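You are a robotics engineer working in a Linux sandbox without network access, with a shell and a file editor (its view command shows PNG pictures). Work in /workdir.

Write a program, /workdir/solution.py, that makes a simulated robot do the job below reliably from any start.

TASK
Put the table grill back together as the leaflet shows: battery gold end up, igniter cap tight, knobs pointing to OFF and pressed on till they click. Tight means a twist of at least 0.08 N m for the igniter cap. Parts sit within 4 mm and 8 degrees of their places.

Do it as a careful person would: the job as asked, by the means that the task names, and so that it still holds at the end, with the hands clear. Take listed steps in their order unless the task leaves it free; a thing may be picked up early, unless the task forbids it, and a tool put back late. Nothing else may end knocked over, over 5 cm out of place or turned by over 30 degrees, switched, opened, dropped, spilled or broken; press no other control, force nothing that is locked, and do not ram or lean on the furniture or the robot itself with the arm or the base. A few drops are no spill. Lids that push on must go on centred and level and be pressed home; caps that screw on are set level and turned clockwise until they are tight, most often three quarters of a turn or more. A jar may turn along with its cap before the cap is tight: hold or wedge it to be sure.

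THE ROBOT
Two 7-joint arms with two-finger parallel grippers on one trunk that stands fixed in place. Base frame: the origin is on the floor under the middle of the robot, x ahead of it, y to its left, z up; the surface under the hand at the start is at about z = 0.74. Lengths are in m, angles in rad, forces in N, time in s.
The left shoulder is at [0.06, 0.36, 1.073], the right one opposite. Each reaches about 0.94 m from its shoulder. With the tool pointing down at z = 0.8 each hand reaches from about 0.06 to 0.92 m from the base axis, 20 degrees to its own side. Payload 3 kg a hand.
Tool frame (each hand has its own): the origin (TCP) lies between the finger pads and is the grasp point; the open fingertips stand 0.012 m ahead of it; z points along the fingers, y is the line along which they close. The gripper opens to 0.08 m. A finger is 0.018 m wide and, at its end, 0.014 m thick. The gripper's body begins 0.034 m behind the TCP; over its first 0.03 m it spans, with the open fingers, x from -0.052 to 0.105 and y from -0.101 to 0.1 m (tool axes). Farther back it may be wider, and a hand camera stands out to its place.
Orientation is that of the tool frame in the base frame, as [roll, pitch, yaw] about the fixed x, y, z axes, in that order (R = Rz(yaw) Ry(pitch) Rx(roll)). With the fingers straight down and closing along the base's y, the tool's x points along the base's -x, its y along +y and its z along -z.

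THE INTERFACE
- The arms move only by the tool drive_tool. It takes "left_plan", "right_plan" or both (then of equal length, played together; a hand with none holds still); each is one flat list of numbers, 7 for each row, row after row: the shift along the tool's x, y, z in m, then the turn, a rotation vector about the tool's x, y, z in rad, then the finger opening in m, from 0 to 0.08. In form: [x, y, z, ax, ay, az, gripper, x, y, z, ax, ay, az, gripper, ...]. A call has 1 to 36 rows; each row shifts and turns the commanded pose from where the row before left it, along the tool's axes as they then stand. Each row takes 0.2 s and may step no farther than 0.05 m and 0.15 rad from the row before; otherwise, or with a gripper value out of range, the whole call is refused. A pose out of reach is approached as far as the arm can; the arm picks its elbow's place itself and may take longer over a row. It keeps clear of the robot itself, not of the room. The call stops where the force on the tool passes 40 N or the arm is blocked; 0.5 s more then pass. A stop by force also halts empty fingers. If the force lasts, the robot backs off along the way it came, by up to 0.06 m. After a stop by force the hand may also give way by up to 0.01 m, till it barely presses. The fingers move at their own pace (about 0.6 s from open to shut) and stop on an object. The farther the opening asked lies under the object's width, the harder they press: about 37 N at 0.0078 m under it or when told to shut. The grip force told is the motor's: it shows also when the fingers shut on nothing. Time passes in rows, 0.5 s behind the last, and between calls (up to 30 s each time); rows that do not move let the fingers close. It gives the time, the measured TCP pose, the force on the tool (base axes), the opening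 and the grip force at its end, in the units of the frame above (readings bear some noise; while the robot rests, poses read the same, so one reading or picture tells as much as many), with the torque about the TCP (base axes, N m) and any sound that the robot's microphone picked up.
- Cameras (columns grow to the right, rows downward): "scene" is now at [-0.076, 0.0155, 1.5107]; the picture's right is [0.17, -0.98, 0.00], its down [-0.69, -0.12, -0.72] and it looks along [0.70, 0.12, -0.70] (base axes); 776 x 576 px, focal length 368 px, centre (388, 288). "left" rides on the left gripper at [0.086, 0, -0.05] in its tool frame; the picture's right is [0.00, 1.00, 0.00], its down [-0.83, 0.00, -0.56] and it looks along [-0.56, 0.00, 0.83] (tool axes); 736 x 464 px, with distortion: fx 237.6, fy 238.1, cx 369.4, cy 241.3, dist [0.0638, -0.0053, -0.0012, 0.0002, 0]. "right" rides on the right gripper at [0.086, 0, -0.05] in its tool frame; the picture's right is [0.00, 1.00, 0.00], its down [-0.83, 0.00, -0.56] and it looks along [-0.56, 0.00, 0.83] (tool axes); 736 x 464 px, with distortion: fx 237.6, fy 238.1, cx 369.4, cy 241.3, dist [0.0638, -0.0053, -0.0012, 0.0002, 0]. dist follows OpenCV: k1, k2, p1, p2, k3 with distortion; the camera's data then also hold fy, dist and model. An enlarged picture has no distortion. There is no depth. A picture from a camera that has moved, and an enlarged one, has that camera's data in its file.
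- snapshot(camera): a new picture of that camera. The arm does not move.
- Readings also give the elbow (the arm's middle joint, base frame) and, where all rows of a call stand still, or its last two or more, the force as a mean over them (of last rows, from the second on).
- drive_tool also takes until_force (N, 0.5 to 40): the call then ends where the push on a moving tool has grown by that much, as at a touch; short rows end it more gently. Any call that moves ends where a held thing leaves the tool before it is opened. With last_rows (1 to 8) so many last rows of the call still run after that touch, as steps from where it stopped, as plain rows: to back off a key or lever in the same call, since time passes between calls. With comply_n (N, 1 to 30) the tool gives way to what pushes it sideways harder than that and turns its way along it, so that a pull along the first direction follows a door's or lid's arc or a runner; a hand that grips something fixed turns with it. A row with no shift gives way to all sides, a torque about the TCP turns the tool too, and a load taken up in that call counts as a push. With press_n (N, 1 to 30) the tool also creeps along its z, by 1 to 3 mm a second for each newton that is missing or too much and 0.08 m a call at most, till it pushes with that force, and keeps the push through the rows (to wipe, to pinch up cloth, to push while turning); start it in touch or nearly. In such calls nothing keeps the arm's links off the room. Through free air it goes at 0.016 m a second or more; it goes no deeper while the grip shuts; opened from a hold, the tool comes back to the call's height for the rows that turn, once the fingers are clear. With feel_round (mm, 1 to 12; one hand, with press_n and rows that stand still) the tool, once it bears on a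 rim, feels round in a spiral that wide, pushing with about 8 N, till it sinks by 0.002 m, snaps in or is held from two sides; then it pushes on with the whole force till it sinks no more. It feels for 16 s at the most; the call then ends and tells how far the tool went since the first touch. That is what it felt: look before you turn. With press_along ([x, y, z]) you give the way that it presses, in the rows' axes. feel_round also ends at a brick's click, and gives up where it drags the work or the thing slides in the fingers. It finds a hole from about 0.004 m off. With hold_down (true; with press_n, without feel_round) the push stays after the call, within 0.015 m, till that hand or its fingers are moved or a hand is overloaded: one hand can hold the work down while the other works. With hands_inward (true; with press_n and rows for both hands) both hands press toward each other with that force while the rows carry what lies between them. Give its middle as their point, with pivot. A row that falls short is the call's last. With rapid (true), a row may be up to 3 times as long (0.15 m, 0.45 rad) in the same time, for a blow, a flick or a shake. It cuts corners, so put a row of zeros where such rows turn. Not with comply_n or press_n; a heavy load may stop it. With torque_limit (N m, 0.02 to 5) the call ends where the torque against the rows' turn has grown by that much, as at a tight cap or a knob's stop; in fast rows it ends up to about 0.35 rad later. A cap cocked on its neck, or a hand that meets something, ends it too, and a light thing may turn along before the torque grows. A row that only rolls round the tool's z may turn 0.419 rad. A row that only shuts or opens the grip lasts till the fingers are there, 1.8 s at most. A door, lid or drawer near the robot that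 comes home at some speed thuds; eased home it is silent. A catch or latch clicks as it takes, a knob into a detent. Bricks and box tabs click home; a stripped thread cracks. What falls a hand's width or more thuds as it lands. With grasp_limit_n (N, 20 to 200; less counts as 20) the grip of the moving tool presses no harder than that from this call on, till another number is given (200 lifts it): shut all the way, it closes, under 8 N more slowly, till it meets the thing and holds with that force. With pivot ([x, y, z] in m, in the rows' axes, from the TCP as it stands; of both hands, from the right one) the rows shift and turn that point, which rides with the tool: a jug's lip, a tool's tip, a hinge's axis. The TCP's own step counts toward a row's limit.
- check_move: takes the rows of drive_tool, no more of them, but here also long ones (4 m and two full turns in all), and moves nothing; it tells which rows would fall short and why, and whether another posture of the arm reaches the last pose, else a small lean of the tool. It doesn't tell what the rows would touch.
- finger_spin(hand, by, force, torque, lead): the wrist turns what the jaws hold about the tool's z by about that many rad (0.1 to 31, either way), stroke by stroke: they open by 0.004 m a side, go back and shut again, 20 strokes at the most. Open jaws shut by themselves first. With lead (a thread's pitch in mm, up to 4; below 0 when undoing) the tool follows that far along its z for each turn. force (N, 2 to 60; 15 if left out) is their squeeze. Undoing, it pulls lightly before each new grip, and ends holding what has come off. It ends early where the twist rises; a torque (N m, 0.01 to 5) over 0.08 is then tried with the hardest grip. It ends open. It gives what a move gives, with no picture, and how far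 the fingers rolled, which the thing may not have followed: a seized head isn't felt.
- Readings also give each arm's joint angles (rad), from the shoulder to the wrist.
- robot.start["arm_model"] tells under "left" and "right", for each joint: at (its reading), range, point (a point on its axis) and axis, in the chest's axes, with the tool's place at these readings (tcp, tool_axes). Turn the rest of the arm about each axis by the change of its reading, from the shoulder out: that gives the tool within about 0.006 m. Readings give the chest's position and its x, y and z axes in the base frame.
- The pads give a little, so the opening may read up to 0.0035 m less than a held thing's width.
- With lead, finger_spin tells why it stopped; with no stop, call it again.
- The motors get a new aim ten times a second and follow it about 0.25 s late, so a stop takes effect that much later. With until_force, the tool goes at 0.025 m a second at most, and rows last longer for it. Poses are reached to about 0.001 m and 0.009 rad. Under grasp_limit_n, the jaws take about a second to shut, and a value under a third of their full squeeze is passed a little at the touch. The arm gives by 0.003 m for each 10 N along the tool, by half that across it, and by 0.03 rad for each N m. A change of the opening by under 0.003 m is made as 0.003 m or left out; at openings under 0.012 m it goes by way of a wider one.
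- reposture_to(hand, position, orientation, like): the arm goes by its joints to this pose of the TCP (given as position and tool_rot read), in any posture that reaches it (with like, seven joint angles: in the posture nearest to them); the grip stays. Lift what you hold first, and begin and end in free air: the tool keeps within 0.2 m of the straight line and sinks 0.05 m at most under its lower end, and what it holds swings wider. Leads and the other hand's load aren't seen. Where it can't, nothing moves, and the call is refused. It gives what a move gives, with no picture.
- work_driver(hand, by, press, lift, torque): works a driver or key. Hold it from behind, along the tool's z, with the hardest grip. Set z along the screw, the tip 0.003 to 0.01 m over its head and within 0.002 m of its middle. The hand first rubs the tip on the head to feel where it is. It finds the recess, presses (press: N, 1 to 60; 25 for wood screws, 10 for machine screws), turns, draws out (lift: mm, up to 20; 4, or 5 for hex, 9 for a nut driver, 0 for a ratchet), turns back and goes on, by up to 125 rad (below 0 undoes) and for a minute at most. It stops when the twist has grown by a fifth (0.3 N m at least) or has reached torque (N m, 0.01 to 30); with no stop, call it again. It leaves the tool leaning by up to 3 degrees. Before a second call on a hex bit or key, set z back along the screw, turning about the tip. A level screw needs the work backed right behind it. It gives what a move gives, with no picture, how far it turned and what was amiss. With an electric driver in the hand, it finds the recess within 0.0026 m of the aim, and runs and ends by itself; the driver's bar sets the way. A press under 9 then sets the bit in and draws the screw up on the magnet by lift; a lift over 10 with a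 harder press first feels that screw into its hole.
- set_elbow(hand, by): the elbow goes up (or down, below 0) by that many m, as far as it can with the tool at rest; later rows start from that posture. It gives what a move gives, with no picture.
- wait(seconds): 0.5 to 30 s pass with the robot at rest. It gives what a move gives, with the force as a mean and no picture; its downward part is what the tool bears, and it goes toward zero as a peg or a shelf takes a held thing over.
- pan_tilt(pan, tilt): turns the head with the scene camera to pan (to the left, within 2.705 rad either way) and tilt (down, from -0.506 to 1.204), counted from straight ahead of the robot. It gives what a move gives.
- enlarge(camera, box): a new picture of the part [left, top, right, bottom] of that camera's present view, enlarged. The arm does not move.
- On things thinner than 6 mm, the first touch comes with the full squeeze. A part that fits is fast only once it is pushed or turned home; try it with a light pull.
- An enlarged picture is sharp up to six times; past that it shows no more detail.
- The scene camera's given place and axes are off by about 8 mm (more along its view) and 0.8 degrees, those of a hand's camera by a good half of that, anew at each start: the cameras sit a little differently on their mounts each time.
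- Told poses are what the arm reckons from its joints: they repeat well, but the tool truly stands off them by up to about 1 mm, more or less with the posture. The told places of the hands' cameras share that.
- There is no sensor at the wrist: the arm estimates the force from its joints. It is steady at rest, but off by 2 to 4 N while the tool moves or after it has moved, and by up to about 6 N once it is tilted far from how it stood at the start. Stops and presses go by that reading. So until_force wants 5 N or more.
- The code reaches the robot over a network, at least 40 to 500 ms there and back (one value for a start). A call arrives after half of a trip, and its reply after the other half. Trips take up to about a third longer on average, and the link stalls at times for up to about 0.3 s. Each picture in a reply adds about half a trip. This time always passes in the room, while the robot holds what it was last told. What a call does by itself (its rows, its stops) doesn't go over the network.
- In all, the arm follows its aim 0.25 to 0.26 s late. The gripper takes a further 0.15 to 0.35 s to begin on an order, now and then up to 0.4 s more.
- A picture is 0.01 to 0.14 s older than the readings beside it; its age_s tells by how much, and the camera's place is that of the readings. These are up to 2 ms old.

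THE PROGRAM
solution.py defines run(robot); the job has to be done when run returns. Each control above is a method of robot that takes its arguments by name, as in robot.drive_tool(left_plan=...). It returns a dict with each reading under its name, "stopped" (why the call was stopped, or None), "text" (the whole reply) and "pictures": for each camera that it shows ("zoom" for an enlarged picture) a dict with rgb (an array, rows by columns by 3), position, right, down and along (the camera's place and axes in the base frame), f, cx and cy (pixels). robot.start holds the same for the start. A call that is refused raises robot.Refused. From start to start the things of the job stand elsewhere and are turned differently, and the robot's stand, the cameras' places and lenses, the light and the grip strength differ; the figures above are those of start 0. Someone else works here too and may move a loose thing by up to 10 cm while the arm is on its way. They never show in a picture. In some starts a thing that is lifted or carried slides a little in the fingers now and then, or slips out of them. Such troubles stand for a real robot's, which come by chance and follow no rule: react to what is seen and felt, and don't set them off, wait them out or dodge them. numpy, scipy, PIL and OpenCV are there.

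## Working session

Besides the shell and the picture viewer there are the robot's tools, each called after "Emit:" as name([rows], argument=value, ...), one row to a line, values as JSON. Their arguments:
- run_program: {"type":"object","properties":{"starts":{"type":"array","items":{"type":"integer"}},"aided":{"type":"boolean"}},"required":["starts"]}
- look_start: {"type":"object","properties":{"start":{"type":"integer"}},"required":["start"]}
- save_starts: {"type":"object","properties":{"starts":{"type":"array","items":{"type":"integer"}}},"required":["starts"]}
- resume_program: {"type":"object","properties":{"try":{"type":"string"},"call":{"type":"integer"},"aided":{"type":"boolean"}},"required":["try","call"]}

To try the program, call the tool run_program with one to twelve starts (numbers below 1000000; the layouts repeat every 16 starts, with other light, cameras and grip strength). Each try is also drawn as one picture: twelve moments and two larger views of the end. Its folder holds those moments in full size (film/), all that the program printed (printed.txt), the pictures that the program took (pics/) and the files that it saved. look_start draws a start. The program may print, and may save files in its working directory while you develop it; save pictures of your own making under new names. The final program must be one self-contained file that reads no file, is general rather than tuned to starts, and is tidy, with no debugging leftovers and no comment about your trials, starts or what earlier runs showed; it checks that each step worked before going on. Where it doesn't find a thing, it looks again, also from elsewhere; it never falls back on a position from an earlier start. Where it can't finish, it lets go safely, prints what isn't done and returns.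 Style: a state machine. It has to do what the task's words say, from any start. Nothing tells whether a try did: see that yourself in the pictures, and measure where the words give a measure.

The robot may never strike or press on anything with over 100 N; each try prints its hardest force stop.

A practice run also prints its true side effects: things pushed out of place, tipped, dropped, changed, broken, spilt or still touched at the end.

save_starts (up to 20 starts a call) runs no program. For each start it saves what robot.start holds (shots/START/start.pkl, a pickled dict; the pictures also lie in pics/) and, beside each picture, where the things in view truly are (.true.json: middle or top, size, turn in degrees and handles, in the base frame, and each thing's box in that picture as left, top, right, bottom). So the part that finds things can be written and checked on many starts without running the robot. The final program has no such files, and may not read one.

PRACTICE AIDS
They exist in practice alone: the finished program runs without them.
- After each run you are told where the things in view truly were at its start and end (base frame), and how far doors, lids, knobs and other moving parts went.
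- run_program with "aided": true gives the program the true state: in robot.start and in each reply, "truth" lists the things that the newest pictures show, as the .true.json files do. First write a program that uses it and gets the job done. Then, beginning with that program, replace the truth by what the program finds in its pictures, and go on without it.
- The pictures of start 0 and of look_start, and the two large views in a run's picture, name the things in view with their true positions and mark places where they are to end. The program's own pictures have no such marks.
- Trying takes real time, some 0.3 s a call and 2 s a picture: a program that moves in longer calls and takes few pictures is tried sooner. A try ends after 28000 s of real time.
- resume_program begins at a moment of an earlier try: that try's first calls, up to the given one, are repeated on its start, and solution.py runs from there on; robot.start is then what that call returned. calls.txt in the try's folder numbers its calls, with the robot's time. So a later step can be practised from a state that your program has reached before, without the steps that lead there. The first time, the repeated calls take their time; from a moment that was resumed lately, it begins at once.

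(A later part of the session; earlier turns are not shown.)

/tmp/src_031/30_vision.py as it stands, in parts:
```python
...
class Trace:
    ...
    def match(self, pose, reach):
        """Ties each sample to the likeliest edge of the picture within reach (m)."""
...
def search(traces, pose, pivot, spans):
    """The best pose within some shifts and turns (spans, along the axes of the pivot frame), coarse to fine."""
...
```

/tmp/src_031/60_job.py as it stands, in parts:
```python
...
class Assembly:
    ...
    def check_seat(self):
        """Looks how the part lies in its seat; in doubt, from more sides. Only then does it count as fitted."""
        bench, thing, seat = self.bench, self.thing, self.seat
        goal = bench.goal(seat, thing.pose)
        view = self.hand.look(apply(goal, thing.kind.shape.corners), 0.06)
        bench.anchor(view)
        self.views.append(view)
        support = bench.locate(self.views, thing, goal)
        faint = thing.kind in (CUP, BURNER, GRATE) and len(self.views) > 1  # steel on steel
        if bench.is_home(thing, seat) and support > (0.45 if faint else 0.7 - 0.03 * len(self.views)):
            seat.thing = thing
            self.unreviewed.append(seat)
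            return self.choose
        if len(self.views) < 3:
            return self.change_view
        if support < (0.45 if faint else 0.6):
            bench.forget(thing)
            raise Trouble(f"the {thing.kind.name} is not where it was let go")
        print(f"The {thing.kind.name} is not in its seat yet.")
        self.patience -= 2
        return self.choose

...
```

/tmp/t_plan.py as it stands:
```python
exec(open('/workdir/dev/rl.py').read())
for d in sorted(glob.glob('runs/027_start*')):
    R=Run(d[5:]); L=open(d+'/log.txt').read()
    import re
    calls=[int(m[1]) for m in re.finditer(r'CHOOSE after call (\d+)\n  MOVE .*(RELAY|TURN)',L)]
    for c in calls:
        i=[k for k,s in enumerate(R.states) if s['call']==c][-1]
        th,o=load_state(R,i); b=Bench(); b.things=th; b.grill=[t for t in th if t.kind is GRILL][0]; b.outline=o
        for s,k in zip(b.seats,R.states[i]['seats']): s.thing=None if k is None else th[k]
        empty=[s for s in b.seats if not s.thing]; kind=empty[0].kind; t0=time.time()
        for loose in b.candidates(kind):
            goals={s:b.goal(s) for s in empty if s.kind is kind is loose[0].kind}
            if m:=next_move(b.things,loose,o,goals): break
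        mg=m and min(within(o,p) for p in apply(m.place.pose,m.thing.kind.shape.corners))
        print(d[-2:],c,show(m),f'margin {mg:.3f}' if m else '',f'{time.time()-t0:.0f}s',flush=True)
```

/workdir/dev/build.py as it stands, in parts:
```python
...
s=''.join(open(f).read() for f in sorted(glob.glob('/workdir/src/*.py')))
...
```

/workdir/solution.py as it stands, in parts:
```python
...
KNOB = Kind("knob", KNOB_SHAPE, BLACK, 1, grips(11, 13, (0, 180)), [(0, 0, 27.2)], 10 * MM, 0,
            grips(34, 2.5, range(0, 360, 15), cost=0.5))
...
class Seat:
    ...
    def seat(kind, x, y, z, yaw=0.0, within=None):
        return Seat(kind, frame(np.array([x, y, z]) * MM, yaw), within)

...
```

```bash
cd /workdir && cat src/50_robot.py; python3 dev/lg.py 032_start88 419 430 | cut -c1-330;  python3 dev/lg.py 032_start110 507 518 | cut -c1-330
```

```text
# ---------------------------------------------------------------- the robot

PLAIN_POSTURE = [-0.8, 0.2, 0.0, 1.7, 0.0, 1.25, -0.8]  # of a parked arm, elbow up


class Trouble(Exception):
    """A step has not gone as it should."""


class Link:
    """The robot's controls, and its newest readings."""

    def __init__(self, robot):
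        self.robot, self.readings = robot, robot.start

    def call(self, control, **arguments):
        try:
            reply = getattr(self.robot, control)(**arguments)
        except self.robot.Refused as refusal:
            raise Trouble(f"{control} was refused: {refusal}") from None
        if "left_position" in reply:
            self.readings = reply
        return reply


class Camera:
    """mount is the step from where the robot says that the camera is to where it truly is."""

    def __init__(self, link, name, carrier=frame):
        self.link, self.name, self.carrier, self.mount = link, name, carrier, np.eye(4)
        self.lens = link.robot.start["pictures"][name]
        self.bracket = inv(carrier()) @ camera_pose(self.lens)

    def look(self, points, margin=0.0):
        """An enlarged picture of some points, with a margin (m) round them."""
        size = np.array(np.shape(self.lens["rgb"])[1::-1])
        local = apply(inv(self.carrier() @ self.bracket @ self.mount), points)
        rays = np.vstack([(local[:, :2] + shift) / np.maximum(local[:, 2:], 0.02) for shift in (margin, -margin)])
        spread = 1 + self.lens.get("dist", [0])[0] * (rays ** 2).sum(1, keepdims=True)
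        pixels = np.clip(self.lens["f"] * rays * spread + [self.lens["cx"], self.lens["cy"]], 0, size)
        half = size / 2 * max(*np.ptp(pixels, axis=0) / size, 0.2)
        middle = np.clip((pixels.min(0) + pixels.max(0)) / 2, half, size - half)
        reply = self.link.call("enlarge", camera=self.name, box=[round(v) for v in (*middle - half, *middle + half)])
        return View(reply["pictures"]["zoom"], self.mount)


class Hand:
    """drift is the step from where the robot says that the tool is to where its camera last showed it to be."""

    def __init__(self, link, name):
        self.link, self.name, self.opening, self.drift = link, name, 0.08, np.zeros(3)
        self.camera = Camera(link, name, lambda: self.pose)
        self.home = tool_pose([0.5, 0.8 * SIDES[name], 1.12])

    def reading(self, what):
        return self.link.readings[f"{self.name}_{what}"]

    @property
    def pose(self):
        return frame(self.reading("position") + self.drift, *self.reading("tool_rot")[::-1])

    @property
    def width(self):
        return self.reading("gripper_width")

    @property
    def holds(self):
        return self.opening == 0 and self.width > 1.5 * MM

    @property
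    def twist(self):
        """How far the upper arm or the forearm is rolled out of the plain posture."""
        angles = self.reading("joint angles")
        return max(abs(angles[2]), 0.7 * abs(angles[4]))

    @property
    def body(self):
        return hand_shape(round(self.width / MM)), self.pose

    def look(self, points, margin=0.0):
        self.link.call("wait", seconds=0.5)
        view = self.camera.look(points, margin)
        view.hand, view.pose, view.blockers = self, shifted(view.pose, *self.drift), [self.body]
        return view

    def correct(self, view, error):
        """Notes that the hand, and so its newest view, truly stand off by so much."""
        self.drift = self.drift + error
        view.pose, view.blockers = shifted(view.pose, *error), [self.body]

    def raise_elbow(self):
        """Keeps the elbow from sagging sideways, off the table and where the arm knows its pose best."""
        axis = unit(wrist(self.name, self.pose[None])[0] - shoulder(self.name))
        swing = np.cross(axis, self.reading("elbow") - shoulder(self.name))
        sag = np.linalg.norm(swing) - swing @ unit(np.cross(axis, [0, 0, 1]))
        if sag > 0.3 * np.linalg.norm(swing) and wrist_bend(self.name, self.pose[None])[0] > 0.1:
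            self.link.call("set_elbow", hand=self.name, by=float(sag))

    def drive(self, rows, **options):
        """Plays rows, in as many calls as they need. Returns whether they ran to their end."""
        for first in range(0, len(rows), 36):
            plan = {f"{self.name}_plan": [float(value) for row in rows[first:first + 36] for value in row]}
            if self.link.call("drive_tool", **plan, **options)["stopped"]:
                return False
        return True

    def move(self, *poses, step=0.04, turn=0.14, opening=None, **options):
        """Goes straight from pose to pose. A new opening holds from the first of them on."""
        here, rows = self.pose, []
        for pose in poses:
            twist = twist_of(inv(here) @ pose)
            count = max(1, math.ceil(max(np.divide(apart(here, pose), (step, turn)))))
            rows += [[*twist_of(inv(nudge(twist * k / count)) @ nudge(twist * (k + 1) / count)), self.opening]
                     for k in range(count)]
            here, self.opening = pose, self.opening if opening is None else opening
        return self.drive(rows, **options)

    def stay(self, rows=1, **options):
        return self.drive([[0] * 6 + [self.opening]] * rows, **options)

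    def set_jaws(self, opening, **options):
        self.opening = min(opening, 0.08)
        self.stay(**options)

    def pressing(self, force):
        return {"press_n": force, "press_along": [float(value) for value in -self.pose[2, :3]]}

    def press(self, force, **options):
        """Pushes straight down. Returns whether that made something click."""
        self.stay(10, **self.pressing(force), **options)
        return any(sound in self.link.readings["text"].partition("heard:")[2] for sound in ("snap", "click"))

    def lift(self, height, step=0.015):
        return self.move(shifted(self.pose, z=height), step=step)

    def sink(self, target, near, height):
        """Comes down to a height over a pose, slowly once near, but stops at a touch. Returns whether it is down."""
        above = shifted(target, z=max(self.pose[2, 3] - target[2, 3], near))
        if self.move(above, shifted(target, z=near), step=5 * MM, until_force=8):
            self.move(shifted(target, z=height), step=min(2 * MM, (near - height) / 5), until_force=8)
        return self.pose[2, 3] < target[2, 3] + height + 2.5 * MM

    def park(self, relief):
        """Goes out of the scene camera's view, and back into the arm's plain posture."""
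        arrived = apart(self.pose, self.home)[0] < 0.03 or self.travel(self.home, relief)
        self.drift = np.zeros(3)
        if (self.twist > 0.35 or not arrived) and self.pose[2, 3] > OVER_GRILL + 0.06:
            self.link.call("reposture_to", hand=self.name, position=self.home[:3, 3].tolist(),
                           orientation=[math.pi, 0.0, math.pi], like=PLAIN_POSTURE)

    def travel(self, target, relief, opening=None, load=None):
        """Goes to a pose through free air. Returns whether it got there."""
        if not load:
            self.raise_elbow()
        poses = route(self.name, self.pose, target, max(self.width, opening or 0), relief, load)
        self.move(*poses, opening=opening)
        distance, angle = apart(self.pose, target)
        return distance < 0.012 and angle < 0.05

CHOOSE after call 419
 MOVE grate l w0 l-0 r0 x-55 (0.797,0.353 h-46 c0)->(0.703,0.407 h-46 c1.0) up0 RELAY cpu 6
APPROACH after call 419
 c420 t969 l 15 z=82.4 w=0 F [-2.3 0.1 -1.8] e1.20 j3=-0.3 err [-0.4 0.1 0.6] [-3.0 -1.0 2.]
 fit190 pic98 grate s=0.82 mm [0.8 0.4 0 ] deg [0 0 -0.1]
SLIDE after call 422
 c423 t975 l 14 uf z=19.5 w=0 F [-1.8 -0.7 -3.3] e1.16 j3=-0.3 err [-0.3 -0.6 -0.2] [-2.0 0 5.]
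 c424 t976 l 5 uf z=19.3 w=0.7 F [-1.2 0.2 -3.4] e1.16 j3=-0.3 stopped in row 3 (left hand): the force on the tool passed its limit at 40 N (the readings are from after the stop); the commanded pose is now the measured one | stops so far: 1, the hardest at 40 N | stopped in row 3 (left hand): the force on the tool passed its lim
 c425 t979 l 10 {'press_n': 8} z=18.9 w=0.3 F [-3.8 -0.1 7.4] e1.16 j3=-0.3 | stops so far: 1, the hardest at 40 N
 c426 t981 l 7 {'press_n': 8} z=19.2 w=0.1 F [1.5 -3.0 11.0 ] e1.20 j3=-0.3 | stops so far: 1, the hardest at 40 N err [2.0 -0.5 0.3] [-2.0 -5.0 -2.]
 c427 t984 l 8 {'press_n': 8} z=18.9 w=0 F [2.6 -2.0 5.3] e1.24 j3=-0.3 | stops so far: 1, the hardest at 40 N err [-0.5 0.1 -0.3] [5.0 -1.0 -2.]
 c428 t986 l 5 z=77.4 w=0 F [-0.9 0.4 -2.9] e1.27 j3=-0.3 | stops so far: 1, the hardest at 40 N err [-1.9 0.2 -6.5] [-1.0 12.0 0.]
CHECK_SPOT after call 428
 fit191 pic99 grate s=0.81 mm [0.8 0.2 0.1] deg [0 0 -0.2]
CHOOSE after call 430
 MOVE grate l w5 l-0 r0 x0 (0.748,0.337 h-10 c0)->(0.759,0.188 h-178 c0.1) up0 cpu 1
APPROACH after call 430

CHOOSE after call 507
 MOVE grate l w0 l-0 r0 x-0 (0.612,0.411 h-55 c0)->(0.583,0.490 h-55 c0.5) up0 RELAY cpu 6
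APPROACH after call 507
 c508 t1104 l 20 z=83.9 w=0 F [-1.6 0.8 1.6] e1.32 j3=0.3 err [-0.8 0.1 0.9] [-3.0 0 2.]
 fit212 pic124 grate s=0.88 mm [-1.3 0 0.5] deg [0 0 0.1]
SLIDE after call 510
 c511 t1109 l 14 uf z=21.0 w=0 F [-0.2 0.5 1.0 ] e1.29 j3=0.2 err [0.1 -0.5 -0.6] [7.0 3.0 -1.]
 c512 t1111 l 5 uf z=18.9 w=10 F [-1.9 1.5 4.2] e1.29 j3=0.3 stopped in row 5 (left hand): the force on the tool passed its limit at 40 N (the readings are from after the stop); the commanded pose is now the measured one | stops so far: 1, the hardest at 40 N | stopped in row 5 (left hand): the force on the tool passed its limit
 c513 t1113 l 10 {'press_n': 8} z=18.9 w=0 F [-1.6 1.8 7.0 ] e1.28 j3=0.2 | stops so far: 1, the hardest at 40 N
 c514 t1115 l 6 {'press_n': 8} z=18.9 w=0.1 F [1.0 -2.2 7.5] e1.29 j3=0.2 | stops so far: 1, the hardest at 40 N err [0.5 -1.0 0 ] [0 0 0.]
 c515 t1117 l 6 {'press_n': 8} z=19.0 w=0 F [0.7 -1.0 8.1] e1.29 j3=0.2 | stops so far: 1, the hardest at 40 N err [-0.4 0.4 0.1] [0 0 -4.]
 c516 t1119 l 5 z=81.0 w=0 F [-0.3 0.8 0.3] e1.33 j3=0.3 | stops so far: 1, the hardest at 40 N err [-1.1 0.9 -3.0 ] [0 3.0 2.]
CHECK_SPOT after call 516
 fit213 pic125 grate s=0.46 mm [-2.2 -2.2 0.5] deg [0 0 -6.2]
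 fit214 pic125 grate s=0.86 mm [-1.2 -3.8 -0.1] deg [0 0 -8.]
CHOOSE after call 518
 MOVE grate l w5 l-0 r0 x0 (0.583,0.424 h0 c0)->(0.752,0.324 h-174 c0.1) up0 cpu 0
APPROACH after call 518
```

```bash
cd /workdir && python3 - <<'E'
import glob,re,os
n=0
for d in sorted(glob.glob('runs/02[2-9]*')+glob.glob('runs/03*')):
    if not os.path.exists(d+'/log.txt'): continue
    L=open(d+'/log.txt').read().split('\n')
    cur=[];st=''
    for i,l in enumerate(L):
        m=re.match(r'([A-Z_]+) after call (\d+)',l)
        if m:
            if m[1] not in('CHECK_SEAT','CHANGE_VIEW') and cur:
                n+=1
                if any(c[0].count('+')>=1 for c in cur): print(d[5:],m[2],cur[0][1],[(c[0].count('+')+1,c[2],c[3]) for c in cur],'->',m[1][:6])
                cur=[]
            st=m[1];best=None
        m=re.match(r'\s*fit\d+ pic(\S+) (.*?) s=(\S+)',l)
        if m and st=='CHECK_SEAT' and m[2]!='grill':
            if not best or float(m[3])>best[2]: best=[m[1],m[2],float(m[3])]
        if l.strip().startswith('HOME') and st=='CHECK_SEAT' and best:
            h=re.search(r'aside (\S+) proud (\S+) turned ([\d.]+)',l)
            cur.append(best+['/'.join(h.groups()) if h else '']);best=None
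print(n)
E
cat dev/t_no.py | head -40
```

```text
025_start5003 148 burner [(1, 0.93, '7.2/17.5/6.2'), (2, 0.72, '0.7/0.2/0.4')] -> CHOOSE
025_start5010 101 grease cup [(1, 0.92, '3.4/1.4/0.3'), (2, 0.87, '1.3/3.0/1.6'), (3, 0.81, '1.4/4.6/2.9')] -> CHOOSE
025_start5010 148 burner [(1, 0.86, '4.5/3.8/1.6'), (2, 0.57, '0.6/0.4/0.3')] -> CHOOSE
025_start5010 191 burner [(1, 0.91, '8.2/16.1/4.9'), (2, 0.67, '0.4/0.3/0.2')] -> CHOOSE
025_start5010 197 burner [(2, 0.58, '0.6/0.8/0.4')] -> CHOOSE
025_start5030 154 burner [(1, 0.83, '6.9/5.5/0.6'), (2, 0.74, '1.4/2.7/0.9'), (3, 0.73, '0.3/0.2/0.2')] -> CHOOSE
025_start5030 162 burner [(2, 0.74, '0.9/0.5/0.1')] -> CHOOSE
025_start5040 334 tray [(2, 0.8, '0.5/0.7/0.5')] -> CHOOSE
025_start5040 545 briquette [(2, 0.76, '1.1/1.0/0.3')] -> CHOOSE
025_start5040 551 briquette [(2, 0.8, '2.5/0.7/1.6')] -> CHOOSE
025_start5040 673 grate [(1, 0.8, '0.1/3.4/1.0'), (2, 0.73, '0.2/0.6/0.2')] -> CHOOSE
025_start5045 101 burner [(1, 0.83, '3.5/16.3/7.8'), (2, 0.81, '3.6/14.5/8.3'), (3, 0.72, '0.4/0.3/0.3')] -> CHOOSE
025_start5045 122 burner [(1, 0.81, '6.4/15.5/6.2'), (2, 0.71, '0.5/0.3/0.3')] -> CHOOSE
025_start5045 719 knob [(2, 0.72, '0.9/6.3/1.2'), (3, 0.64, '0.2/0.3/0.3')] -> CHOOSE
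027_start52 79 burner [(1, 0.91, '6.9/14.4/4.9'), (2, 0.67, '0.7/0.3/0.3')] -> CHOOSE
027_start52 103 burner [(2, 0.73, '0.5/0.4/0.2')] -> CHOOSE
027_start52 381 briquette [(2, 0.87, '1.3/0.6/0.2')] -> CHOOSE
027_start53 78 burner [(1, 0.76, '4.7/6.8/12.7'), (2, 0.74, '0.5/0.7/0.4')] -> CHOOSE
027_start53 379 briquette [(2, 0.8, '0.6/0.7/0.3')] -> CHOOSE
027_start53 385 briquette [(2, 0.81, '0.1/1.2/0.5')] -> CHOOSE
027_start53 391 briquette [(2, 0.88, '1.3/0.1/0.5')] -> CHOOSE
027_start55 362 briquette [(2, 0.85, '1.3/1.7/0.6')] -> CHOOSE
027_start56 96 burner [(1, 0.78, '2.4/6.6/5.5'), (2, 0.76, '0.4/0.7/0.4')] -> CHOOSE
027_start56 382 briquette [(2, 0.82, '1.2/0.5/0.2')] -> CHOOSE
027_start57 113 burner [(1, 0.8, '3.8/9.6/7.2'), (2, 0.78, '0.3/0.6/0.1')] -> CHOOSE
027_start57 420 briquette [(2, 0.89, '1.0/0.3/0.2')] -> CHOOSE
027_start57 504 grate [(1, 0.82, '1.3/2.9/1.0'), (2, 0.73, '0.8/0.7/0.1')] -> CHOOSE
027_start59 360 briquette [(2, 0.8, '1.5/1.2/0.7')] -> CHOOSE
027_start59 366 briquette [(2, 0.75, '1.2/1.0/0.5')] -> CHOOSE
027_start59 559 knob [(2, 0.77, '1.1/3.8/1.7'), (3, 0.62, '0.3/0.2/0.5')] -> CHOOSE
027_start61 111 burner [(1, 0.92, '12.5/14.0/3.0'), (2, 0.71, '0.4/0.8/0.3')] -> CHOOSE
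027_start61 132 burner [(1, 0.7, '5.9/15.5/11.4'), (2, 0.65, '0.6/0.1/0.7')] -> CHOOSE
027_start61 399 briquette [(2, 0.78, '0.5/0.1/0.2')] -> CHOOSE
027_start61 405 briquette [(2, 0.77, '0.5/1.3/0.3')] -> CHOOSE
027_start62 96 burner [(1, 0.77, '3.1/5.5/14.2'), (2, 0.64, '0.3/0.4/0.2')] -> CHOOSE
027_start62 210 burner [(1, 0.77, '0.7/3.9/1.1'), (2, 0.76, '0.8/0.6/0.3')] -> CHOOSE
027_start62 216 burner [(2, 0.78, '0.2/0.6/0.2')] -> CHOOSE
027_start62 584 briquette [(2, 0.82, '0.3/0.7/0.2')] -> CHOOSE
027_start62 590 briquette [(2, 0.89, '1.2/0.2/0.1')] -> CHOOSE
027_start62 776 knob [(2, 0.81, '0.0/0.3/0.4')] -> CHOOSE
027_start63 78 burner [(1, 0.93, '2.7/6.4/4.7'), (2, 0.87, '1.2/0.6/1.1')] -> CHOOSE
027_start63 362 briquette [(2, 0.82, '1.5/0.7/0.1')] -> CHOOSE
027_start63 415 grate [(1, 0.8, '0.3/4.8/1.6'), (2, 0.74, '1.2/0.3/0.5')] -> CHOOSE
028_start44 138 burner [(1, 0.79, '0.8/4.2/1.6'), (2, 0.78, '0.8/0.2/0.2')] -> CHOOSE
029_start5123 130 burner [(2, 0.84, '0.5/1.2/0.6')] -> CHOOSE
029_start5123 432 briquette [(2, 0.89, '1.1/0.1/0.3')] -> CHOOSE
029_start5123 514 grate [(1, 0.8, '0.9/5.9/1.9'), (2, 0.79, '0.2/0.9/0.4')] -> CHOOSE
029_start5128 201 briquette [(1, 0.86, '3.7/1.4/0.4'), (2, 0.85, '3.5/2.1/0.2'), (3, 0.85, '3.4/2.2/0.4')] -> CHOOSE
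029_start5128 488 briquette [(2, 0.8, '0.7/1.2/0.2')] -> CHOOSE
029_start5129 117 burner [(1, 0.84, '4.3/2.7/0.2'), (2, 0.82, '1.0/0.7/0.3')] -> CHOOSE
029_start5129 491 briquette [(2, 0.91, '1.2/0.3/0.1')] -> CHOOSE
029_start5129 588 grate [(1, 0.86, '3.1/14.8/5.6'), (2, 0.83, '3.0/15.1/5.8'), (3, 0.81, '3.0/14.9/5.8')] -> CHOOSE
029_start5129 666 grate [(1, 0.87, '4.3/15.0/6.1'), (2, 0.83, '4.3/15.2/6.3'), (3, 0.81, '4.3/15.1/6.3')] -> CHOOSE
029_start5129 750 grate [(1, 0.81, '6.0/15.1/5.9'), (2, 0.8, '5.9/15.3/6.2'), (3, 0.79, '5.9/15.1/6.0')] -> CHOOSE
029_start5129 837 grate [(1, 0.84, '6.2/17.3/9.9'), (2, 0.77, '7.2/16.3/7.8'), (3, 0.8, '7.1/16.2/7.8')] -> CHOOSE
029_start5129 923 grate [(1, 0.85, '12.6/17.1/8.3'), (2, 0.83, '12.6/17.2/8.4'), (3, 0.82, '12.5/17.2/8.4')] -> CHOOSE
029_start5129 955 grate [(1, 0.81, '4.5/29.4/14.6'), (2, 0.81, '4.2/28.6/12.4'), (3, 0.8, '4.1/28.9/12.5')] -> CHOOSE
029_start5129 995 grate [(1, 0.77, '11.6/17.7/9.2'), (2, 0.76, '11.7/18.2/9.4'), (3, 0.77, '11.6/17.8/9.2')] -> CHOOSE
029_start5129 1035 grate [(1, 0.87, '11.1/16.5/7.4'), (2, 0.81, '11.1/16.7/7.9'), (3, 0.8, '10.9/16.8/7.8')] -> CHOOSE
029_start5129 1075 grate [(1, 0.85, '6.7/16.3/8.0'), (2, 0.81, '6.7/16.3/7.9'), (3, 0.81, '6.6/16.3/8.0')] -> CHOOSE
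029_start5129 1115 grate [(1, 0.86, '9.1/16.3/6.9'), (2, 0.83, '8.9/16.4/6.9'), (3, 0.82, '8.9/16.3/6.8')] -> CHOOSE
029_start5129 1155 grate [(1, 0.84, '8.4/17.1/9.5'), (2, 0.82, '8.4/16.8/8.4'), (3, 0.78, '8.5/16.7/8.2')] -> CHOOSE
029_start5129 1187 grate [(1, 0.84, '16.7/17.7/9.3'), (2, 0.83, '16.4/17.9/9.1'), (3, 0.81, '16.5/17.8/9.0')] -> CHOOSE
029_start5129 1227 grate [(1, 0.85, '12.6/17.6/9.6'), (2, 0.81, '12.8/17.4/8.5'), (3, 0.82, '12.8/17.3/8.4')] -> CHOOSE
029_start5129 1267 grate [(1, 0.87, '14.0/17.8/9.7'), (2, 0.86, '14.3/17.3/8.1'), (3, 0.82, '14.1/17.4/8.2')] -> CHOOSE
029_start5129 1307 grate [(1, 0.84, '9.3/17.3/9.6'), (2, 0.84, '9.7/16.6/7.8'), (3, 0.82, '9.6/16.7/7.9')] -> CHOOSE
029_start5129 1339 grate [(1, 0.86, '5.7/27.3/11.7'), (2, 0.82, '5.5/27.4/11.5'), (3, 0.79, '5.5/27.3/11.5')] -> CHOOSE
029_start5129 1379 grate [(1, 0.75, '4.0/27.7/12.2'), (2, 0.75, '4.0/28.8/12.5'), (3, 0.75, '4.1/28.6/12.3')] -> CHOOSE
029_start5129 1419 grate [(1, 0.79, '14.0/18.1/8.8'), (2, 0.75, '14.1/18.0/8.7'), (3, 0.72, '14.1/18.1/8.7')] -> CHOOSE
029_start5129 1459 grate [(1, 0.8, '12.8/17.9/10.1'), (2, 0.78, '13.2/17.3/8.6'), (3, 0.78, '13.2/17.3/8.6')] -> CHOOSE
029_start5129 1499 grate [(1, 0.85, '10.1/16.9/8.6'), (2, 0.84, '10.1/16.8/8.0'), (3, 0.81, '10.1/16.7/7.8')] -> CHOOSE
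029_start5132 244 briquette [(1, 0.91, '4.0/0.4/0.7'), (2, 0.86, '3.7/0.8/0.8'), (3, 0.83, '3.8/0.8/0.6')] -> CHOOSE
029_start5133 111 burner [(1, 0.9, '8.2/17.7/5.5'), (2, 0.71, '1.0/1.3/5.4')] -> CHOOSE
029_start5133 135 burner [(2, 0.8, '0.7/0.3/0.2')] -> CHOOSE
029_start5135 438 briquette [(2, 0.77, '1.0/0.3/0.2')] -> CHOOSE
031_start65 112 burner [(1, 0.82, '2.8/12.2/8.2'), (2, 0.8, '0.4/0.3/0.3')] -> CHOOSE
031_start65 133 burner [(1, 0.74, '3.1/3.8/1.1'), (2, 0.79, '1.3/0.2/0.2')] -> CHOOSE
031_start65 452 briquette [(2, 0.77, '0.4/0.8/0.4')] -> CHOOSE
031_start65 458 briquette [(2, 0.77, '1.1/0.6/0.5')] -> CHOOSE
031_start70 81 burner [(1, 0.81, '4.5/3.8/0.6'), (2, 0.79, '2.4/3.6/0.6'), (3, 0.75, '0.3/0.4/0.1')] -> CHOOSE
031_start70 121 burner [(1, 0.88, '4.4/4.2/0.8'), (2, 0.84, '1.3/2.5/0.7'), (3, 0.81, '0.8/0.7/0.3')] -> CHOOSE
031_start70 129 burner [(2, 0.64, '0.3/0.3/0.2')] -> CHOOSE
031_start70 189 briquette [(1, 0.88, '0.9/2.8/1.8'), (2, 0.8, '0.5/1.5/0.6')] -> CHOOSE
031_start70 454 grate [(1, 0.83, '0.4/7.0/3.7'), (2, 0.81, '0.1/7.0/3.7'), (3, 0.8, '0.2/7.1/4.0')] -> CHOOSE
031_start74 470 briquette [(2, 0.78, '0.7/0.8/0.2')] -> CHOOSE
031_start74 476 briquette [(2, 0.78, '1.2/0.4/0.4')] -> CHOOSE
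031_start76 144 burner [(1, 0.78, '5.4/16.3/5.8'), (2, 0.69, '0.5/0.1/0.1')] -> CHOOSE
031_start76 421 briquette [(2, 0.87, '1.4/1.1/0.7')] -> CHOOSE
031_start77 111 burner [(1, 0.84, '6.0/13.2/4.5'), (2, 0.75, '0.3/0.4/0.3')] -> CHOOSE
031_start78 480 briquette [(2, 0.82, '2.1/0.5/0.4')] -> CHOOSE
031_start79 409 briquette [(2, 0.8, '0.5/1.0/0.6')] -> CHOOSE
031_start79 415 briquette [(2, 0.88, '0.6/0.2/1.8')] -> CHOOSE
031_start80 442 briquette [(2, 0.78, '0.7/0.6/0.6')] -> CHOOSE
031_start81 406 briquette [(2, 0.77, '0.7/0.5/0.5')] -> CHOOSE
031_start81 412 briquette [(2, 0.86, '1.4/0.4/0.1')] -> CHOOSE
031_start82 80 burner [(1, 0.86, '7.5/16.8/11.0'), (2, 0.77, '0.3/0.3/0.2')] -> CHOOSE
031_start82 101 burner [(1, 0.86, '3.7/8.0/3.9'), (2, 0.86, '0.8/0.3/0.2')] -> CHOOSE
031_start82 393 briquette [(2, 0.79, '0.9/0.5/0.9')] -> CHOOSE
031_start82 574 knob [(2, 0.74, '2.2/0.8/0.9')] -> CHOOSE
031_start83 380 briquette [(2, 0.86, '2.4/0.1/0.2')] -> CHOOSE
031_start84 100 burner [(2, 0.73, '0.4/0.6/0.3')] -> CHOOSE
031_start84 376 briquette [(2, 0.87, '0.5/0.4/1.0')] -> CHOOSE
032_start110 480 briquette [(2, 0.74, '0.6/0.3/0.5')] -> CHOOSE
032_start110 486 briquette [(2, 0.89, '1.0/0.3/1.2')] -> CHOOSE
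032_start85 352 briquette [(2, 0.78, '1.3/1.4/0.4')] -> CHOOSE
032_start85 358 briquette [(2, 0.79, '0.9/0.7/0.8')] -> CHOOSE
032_start85 434 grate [(1, 0.69, '19.9/11.2/7.9'), (2, 0.57, '15.6/7.9/5.4'), (3, 0.54, '13.7/9.0/6.6')] -> CHOOSE
032_start85 568 knob [(2, 0.82, '0.1/0.4/0.3')] -> CHOOSE
032_start87 355 briquette [(2, 0.87, '1.7/0.1/0.4')] -> CHOOSE
032_start87 535 knob [(2, 0.66, '0.8/6.7/1.0'), (3, 0.6, '0.2/0.5/0.6')] -> CHOOSE
032_start88 391 briquette [(2, 0.71, '0.7/1.4/0.6')] -> CHOOSE
032_start88 398 briquette [(2, 0.87, '2.0/1.0/0.4')] -> CHOOSE
032_start88 563 knob [(2, 0.67, '1.1/0.6/2.3')] -> CHOOSE
032_start89 117 burner [(2, 0.79, '0.7/0.5/0.3')] -> CHOOSE
032_start89 375 briquette [(2, 0.87, '0.5/0.4/0.5')] -> CHOOSE
032_start89 428 grate [(1, 0.79, '0.1/3.4/0.9'), (2, 0.71, '0.5/0.6/0.3')] -> CHOOSE
032_start90 434 briquette [(2, 0.85, '0.4/0.3/1.0')] -> CHOOSE
032_start91 100 grease cup [(1, 0.86, '3.6/6.2/4.3'), (2, 0.89, '2.8/6.6/4.9'), (3, 0.91, '2.8/6.2/4.6')] -> CHOOSE
032_start91 139 burner [(1, 0.94, '3.9/9.8/19.4'), (2, 0.69, '0.3/0.2/0.2')] -> CHOOSE
032_start91 447 briquette [(2, 0.78, '0.3/0.6/1.1')] -> CHOOSE
032_start91 453 briquette [(2, 0.85, '1.2/0.3/0.5')] -> CHOOSE
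032_start92 149 burner [(1, 0.77, '2.2/5.6/5.6'), (2, 0.78, '0.8/0.5/0.3')] -> CHOOSE
032_start92 478 briquette [(2, 0.77, '1.3/0.9/0.1')] -> CHOOSE
032_start94 467 briquette [(2, 0.83, '1.2/0.2/1.1')] -> CHOOSE
032_start94 473 briquette [(2, 0.81, '0.1/1.1/0.3')] -> CHOOSE
032_start95 103 burner [(1, 0.74, '6.5/14.9/4.4'), (2, 0.75, '0.4/0.5/0.2')] -> CHOOSE
032_start95 521 knob [(1, 0.9, '1.6/2.7/1.1'), (2, 0.76, '0.3/0.2/0.4')] -> CHOOSE
032_start95 530 knob [(2, 0.64, '1.3/5.7/0.9'), (3, 0.62, '0.3/0.5/0.4')] -> CHOOSE
1034
exec(open('/workdir/dev/t_plan.py').read())
def top(out,things,mark=None,ways=()):
    h=Relief(things).heights[:,0].reshape(Relief.SIZE); im=cv2.applyColorMap(np.uint8(np.clip((h-.74)/.11,0,1)**.6*255),cv2.COLORMAP_VIRIDIS)
    px=lambda p:np.int32((np.asarray(p)[...,:2]-Relief.CORNER)*1e3)[...,::-1].copy()
    cv2.polylines(im,[px(out)],True,(255,255,255),2)
    if mark: cv2.circle(im,tuple(map(int,px(mark.pose[:3,3]))),6,(0,0,255),-1)
    for c,t in ways: cv2.polylines(im,[px(t[:,:3,3])],False,(0,128,255),1)
    y=int((things[0].pose[1,3]+.8)*1e3); return im[200:780,max(y-560,0):y+560][::-1,::-1]
ims=[]
for k in sys.argv[1:]:
    out,W,i=pickle.load(open(f'/tmp/nomove{k}.pkl','rb')); things=[Thing(K[n],p) for n,p in W]; t=things[i]
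    ways=ways_out(Relief([u for u in things if u is not t]),out,t); print(k,'ways',len(ways))
    for g in things:
        if g.kind is GRATE:
            P=stands(Relief([u for u in things if u is not g]),GRATE,g.pose,RAKE_GRIPS); print('  picks',sorted({(h[0],round(math.asin(gr.pose[0,2])/DEG),'under' if gr.pose[2,0]<0 else 'top') for h,gr in P if abs(gr.pose[0,2])>.4}),len(P))
    ims.append(top(out,things,t,ways))
sheet(ims,'pics/t.png',2,760,394,rot=False,names=sys.argv[1:])
```

```bash
cd /workdir && python3 - <<'E'
import glob,re,os
for d in sorted(glob.glob('runs/03[12]*')):
    if not os.path.exists(d+'/log.txt'): continue
    L=open(d+'/log.txt').read().split('\n')
    mv=''
    for i,l in enumerate(L):
        if l.strip().startswith('MOVE'): mv=l.strip()
        if l.startswith('SLIDE'):
            o=[]
            for k in L[i+1:i+8]:
                m=re.match(r'\s*c\d+ t\d+ \w (\d+) (.*?)z=(\S+) w=(\S+) F \[(.*?)\]',k)
                if m: o.append(f"z{m[3]} F{float(m[5].split()[-1]):.0f}"+(' 40N!' if 'limit at' in k and 'stopped in' in k.split('|')[0] else ' uf' if 'stopped in' in k.split('|')[0] else ''))
            print(d[5:],mv[5:52],o[:3])
E
grep -n "def touch" -A12 src/25_kinds.py; grep -n "touch(" src/*.py
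```

```text
031_start65 grate l w0 l-0 r0 x0 (0.820,0.430 h-55 c0.1)->( ['z21.9 F-0', 'z18.9 F4', 'z19.1 F8']
031_start70 grate l w0 l4 r4 x-56 (0.853,0.250 h-53 c0.6)-> ['z22.4 F1', 'z19.6 F4', 'z19.6 F8']
031_start76 briquette r w0 l38 r3 x6 (0.895,-0.091 h30 c3.4 ['z40.9 F2', 'z39.3 F7', 'z39.3 F8']
031_start76 grate l w0 l-0 r0 x-0 (0.820,0.372 h-44 c0.1)-> ['z22.8 F3', 'z18.9 F5', 'z18.9 F8']
031_start77 grate l w0 l-0 r0 x-55 (0.798,0.369 h-44 c0.0)- ['z22.6 F0', 'z18.6 F3', 'z18.6 F8']
031_start78 briquette r w0 l45 r-3 x-6 (0.830,0.028 h76 c1. ['z41.6 F1', 'z39.0 F4', 'z38.9 F9']
031_start78 briquette r w0 l26 r-8 x-5 (0.825,0.033 h68 c1. ['z42.8 F-0', 'z39.2 F2', 'z39.0 F8']
031_start78 grate l w0 l-0 r0 x0 (0.610,0.411 h-55 c0.0)->( ['z21.3 F-0', 'z18.8 F-1 uf', 'z18.8 F-0 40N!']
031_start79 grate l w0 l-0 r0 x-0 (0.676,0.321 h-49 c0.0)-> ['z21.7 F1', 'z18.8 F7', 'z18.8 F10']
031_start80 grate l w0 l-0 r0 x-55 (0.802,0.389 h-73 c0.0)- ['z23.6 F1', 'z18.9 F3', 'z18.8 F8']
031_start81 grate l w0 l-0 r0 x0 (0.823,0.429 h-55 c0.2)->( ['z22.6 F1', 'z18.9 F4', 'z18.8 F8']
031_start82 briquette r w0 l-0 r0 x0 (0.778,-0.149 h61 c0.4 ['z38.0 F3', 'z36.2 F8', 'z36.2 F8']
031_start82 grate l w0 l6 r10 x-58 (0.873,0.269 h-66 c0.6)- ['z24.1 F1', 'z20.5 F5', 'z20.6 F7']
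031_start83 grate l w0 l-0 r0 x-55 (0.813,0.383 h-58 c0.0)- ['z21.0 F1', 'z18.7 F5', 'z18.7 F9']
031_start84 grate l w0 l3 r12 x-58 (0.857,0.248 h-83 c0.2)- ['z24.1 F2', 'z22.0 F5', 'z21.9 F8']
032_start110 briquette r w0 l45 r-3 x3 (0.833,0.030 h76 c1.2 ['z43.2 F-1', 'z39.4 F2', 'z39.5 F8']
032_start110 grate l w0 l-0 r0 x-0 (0.612,0.411 h-55 c0.0)-> ['z21.0 F1', 'z18.9 F4 40N!', 'z18.9 F7']
032_start85 grate l w0 l-0 r0 x0 (0.670,0.320 h-64 c0.0)->( ['z23.3 F-2', 'z19.1 F2', 'z19.0 F8']
032_start85 grate l w0 l-0 r0 x-55 (0.834,0.336 h-47 c0.4)- ['z22.8 F-1', 'z19.1 F0', 'z18.8 F8']
032_start86 grate l w0 l4 r4 x-56 (0.857,0.248 h-53 c0.8)-> ['z22.8 F1', 'z19.8 F4', 'z19.8 F8']
032_start87 grate l w0 l-0 r0 x0 (0.655,0.315 h-49 c0.0)->( ['z21.9 F1', 'z18.7 F5', 'z18.7 F10']
032_start87 grate l w0 l-0 r0 x-55 (0.799,0.317 h-48 c0.0)- ['z22.3 F-1', 'z18.7 F4', 'z18.7 F8']
032_start88 grate l w0 l-0 r0 x-55 (0.797,0.353 h-46 c0.0)- ['z19.5 F-3', 'z19.3 F-3 40N!', 'z18.9 F7']
032_start89 briquette r w0 l37 r-6 x3 (0.848,0.017 h50 c2.1 ['z42.8 F0', 'z39.3 F3', 'z39.1 F8']
032_start89 grate l w0 l-0 r0 x0 (0.635,0.426 h-53 c0.0)->( ['z22.9 F0', 'z18.2 F2', 'z18.1 F7']
032_start91 grate l w0 l-0 r0 x0 (0.672,0.317 h-49 c0.0)->( ['z22.3 F2', 'z18.8 F4', 'z18.8 F9']
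032_start91 grate l w0 l-0 r0 x-55 (0.838,0.306 h-64 c0.6)- ['z22.9 F2', 'z18.8 F4', 'z18.8 F8']
032_start92 briquette r w0 l37 r-6 x4 (0.898,-0.088 h42 c1. ['z43.6 F1', 'z39.7 F3', 'z39.8 F7']
032_start92 grate l w0 l-0 r0 x-0 (0.821,0.373 h-44 c0.1)-> ['z21.9 F2', 'z18.8 F5', 'z18.8 F8']
032_start93 grate l w0 l-0 r0 x-55 (0.798,0.369 h-44 c0.0)- ['z21.7 F-1', 'z19.0 F4', 'z19.0 F8']
032_start94 grate l w0 l-0 r0 x-0 (0.612,0.410 h-55 c0.0)-> ['z20.9 F2', 'z18.8 F2 uf', 'z18.4 F8']
032_start95 grate l w0 l-0 r0 x-0 (0.674,0.322 h-49 c0.0)-> ['z21.7 F1', 'z18.5 F4', 'z18.5 F9']
```

```bash
cd /workdir && rm -rf /tmp/src_032 && cp -r src /tmp/src_032 && python3 - <<'E'
p='src/60_job.py'; s=open(p).read()
a="""            seat.thing = thing
            self.unreviewed.append(seat)
"""
b="""            seat.thing = thing
            if thing.kind is not KNOB:  # a knob that has clicked stays on
                self.unreviewed.append(seat)
"""
assert s.count(a)==1; open(p,'w').write(s.replace(a,b))
E
python3 dev/build.py final; wc -l solution.py; awk 'length>120' solution.py | wc -l; python3 -m py_compile solution.py && echo ok; python3 -m pyflakes solution.py 2>&1 | head; grep -n -i -E "DEV|LOG\b|truth|open\(|pickle|imwrite|np\.save|start [0-9]|trial|debug" solution.py | head; sed -n 1,40p solution.py
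```

```text
2108 lines
2108 solution.py
0
ok
python3.13: No module named pyflakes
511:        self.tone = cv2.GaussianBlur(np.log(self.rgb.astype(np.float32) + 25), (0, 0), 1.0)
576:        self.glare = profile[..., 1].min(1) > math.log(GLARE + 25)
724:    tone = np.log(rgb.astype(np.float32) + 12)
833:    sweep, trials = 2 * math.pi / kind.turns, []
838:        trials.append(chart.match(kind.shape, shifted(pose, *chart.ground(pixel, anchor[2])[0] - anchor), reach))
839:    trials.sort(key=lambda trial: -trial[1])
840:    if trials[0][1] < 0.3:
853:    results = [refined(pose, 1) for pose, score in trials[:3 + len(props)] if score > trials[0][1] - 0.12]
"""Puts a table grill back together, in the order of its leaflet.

The grill and its parts are modelled as sets of convex solids. They are spotted by colour in the scene camera's
pictures and placed exactly by fitting their edges in the hand cameras' pictures. A planner chooses a hand and a grip
that have reach and room at both ends of a move; where there are none, it first shifts, slides or rights the part.
Assembly, at the end of this file, is the state machine that does the job and checks each step.
"""
import functools
import itertools
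import math
import time
from dataclasses import dataclass, field, replace

import cv2
import numpy as np
from scipy import ndimage
from scipy.optimize import least_squares
from scipy.spatial.transform import Rotation

MM = 0.001
DEG = math.pi / 180
TABLE_Z = 0.74
TABLE, STEEL, BEIGE, BLUE, BLACK, GOLD, RED, GREEN, WOOD = range(9)


# ---------------------------------------------------------------- frames

def frame(place=(0, 0, 0), yaw=0.0, pitch=0.0, roll=0.0):
    """A 4 x 4 pose."""
    pose = np.eye(4)
    pose[:3, :3] = Rotation.from_euler("xyz", [roll, pitch, yaw]).as_matrix()
    pose[:3, 3] = place
    return pose


def nudge(twist):
    """The pose of a shift (three numbers) and a rotation vector (three more)."""
    pose = np.eye(4)
    pose[:3, :3] = Rotation.from_rotvec(twist[3:]).as_matrix()
    pose[:3, 3] = twist[:3]
```

```bash
cd /workdir && grep -n "trial\|matches" src/*.py; sed -i 's/\btrials\b/matches/g; s/lambda trial: -trial\[1\]/lambda match: -match[1]/' src/35_finder.py && python3 dev/build.py final && awk 'length>120' solution.py | wc -l && grep -n "trial\|matches" solution.py; python3 -c "import solution"; cp solution.py /tmp/solution_033.py
```

```text
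src/35_finder.py:131:    sweep, trials = 2 * math.pi / kind.turns, []
src/35_finder.py:136:        trials.append(chart.match(kind.shape, shifted(pose, *chart.ground(pixel, anchor[2])[0] - anchor), reach))
src/35_finder.py:137:    trials.sort(key=lambda trial: -trial[1])
src/35_finder.py:138:    if trials[0][1] < 0.3:
src/35_finder.py:151:    results = [refined(pose, 1) for pose, score in trials[:3 + len(props)] if score > trials[0][1] - 0.12]
2108 lines
0
833:    sweep, matches = 2 * math.pi / kind.turns, []
838:        matches.append(chart.match(kind.shape, shifted(pose, *chart.ground(pixel, anchor[2])[0] - anchor), reach))
839:    matches.sort(key=lambda match: -match[1])
840:    if matches[0][1] < 0.3:
853:    results = [refined(pose, 1) for pose, score in matches[:3 + len(props)] if score > matches[0][1] - 0.12]
```

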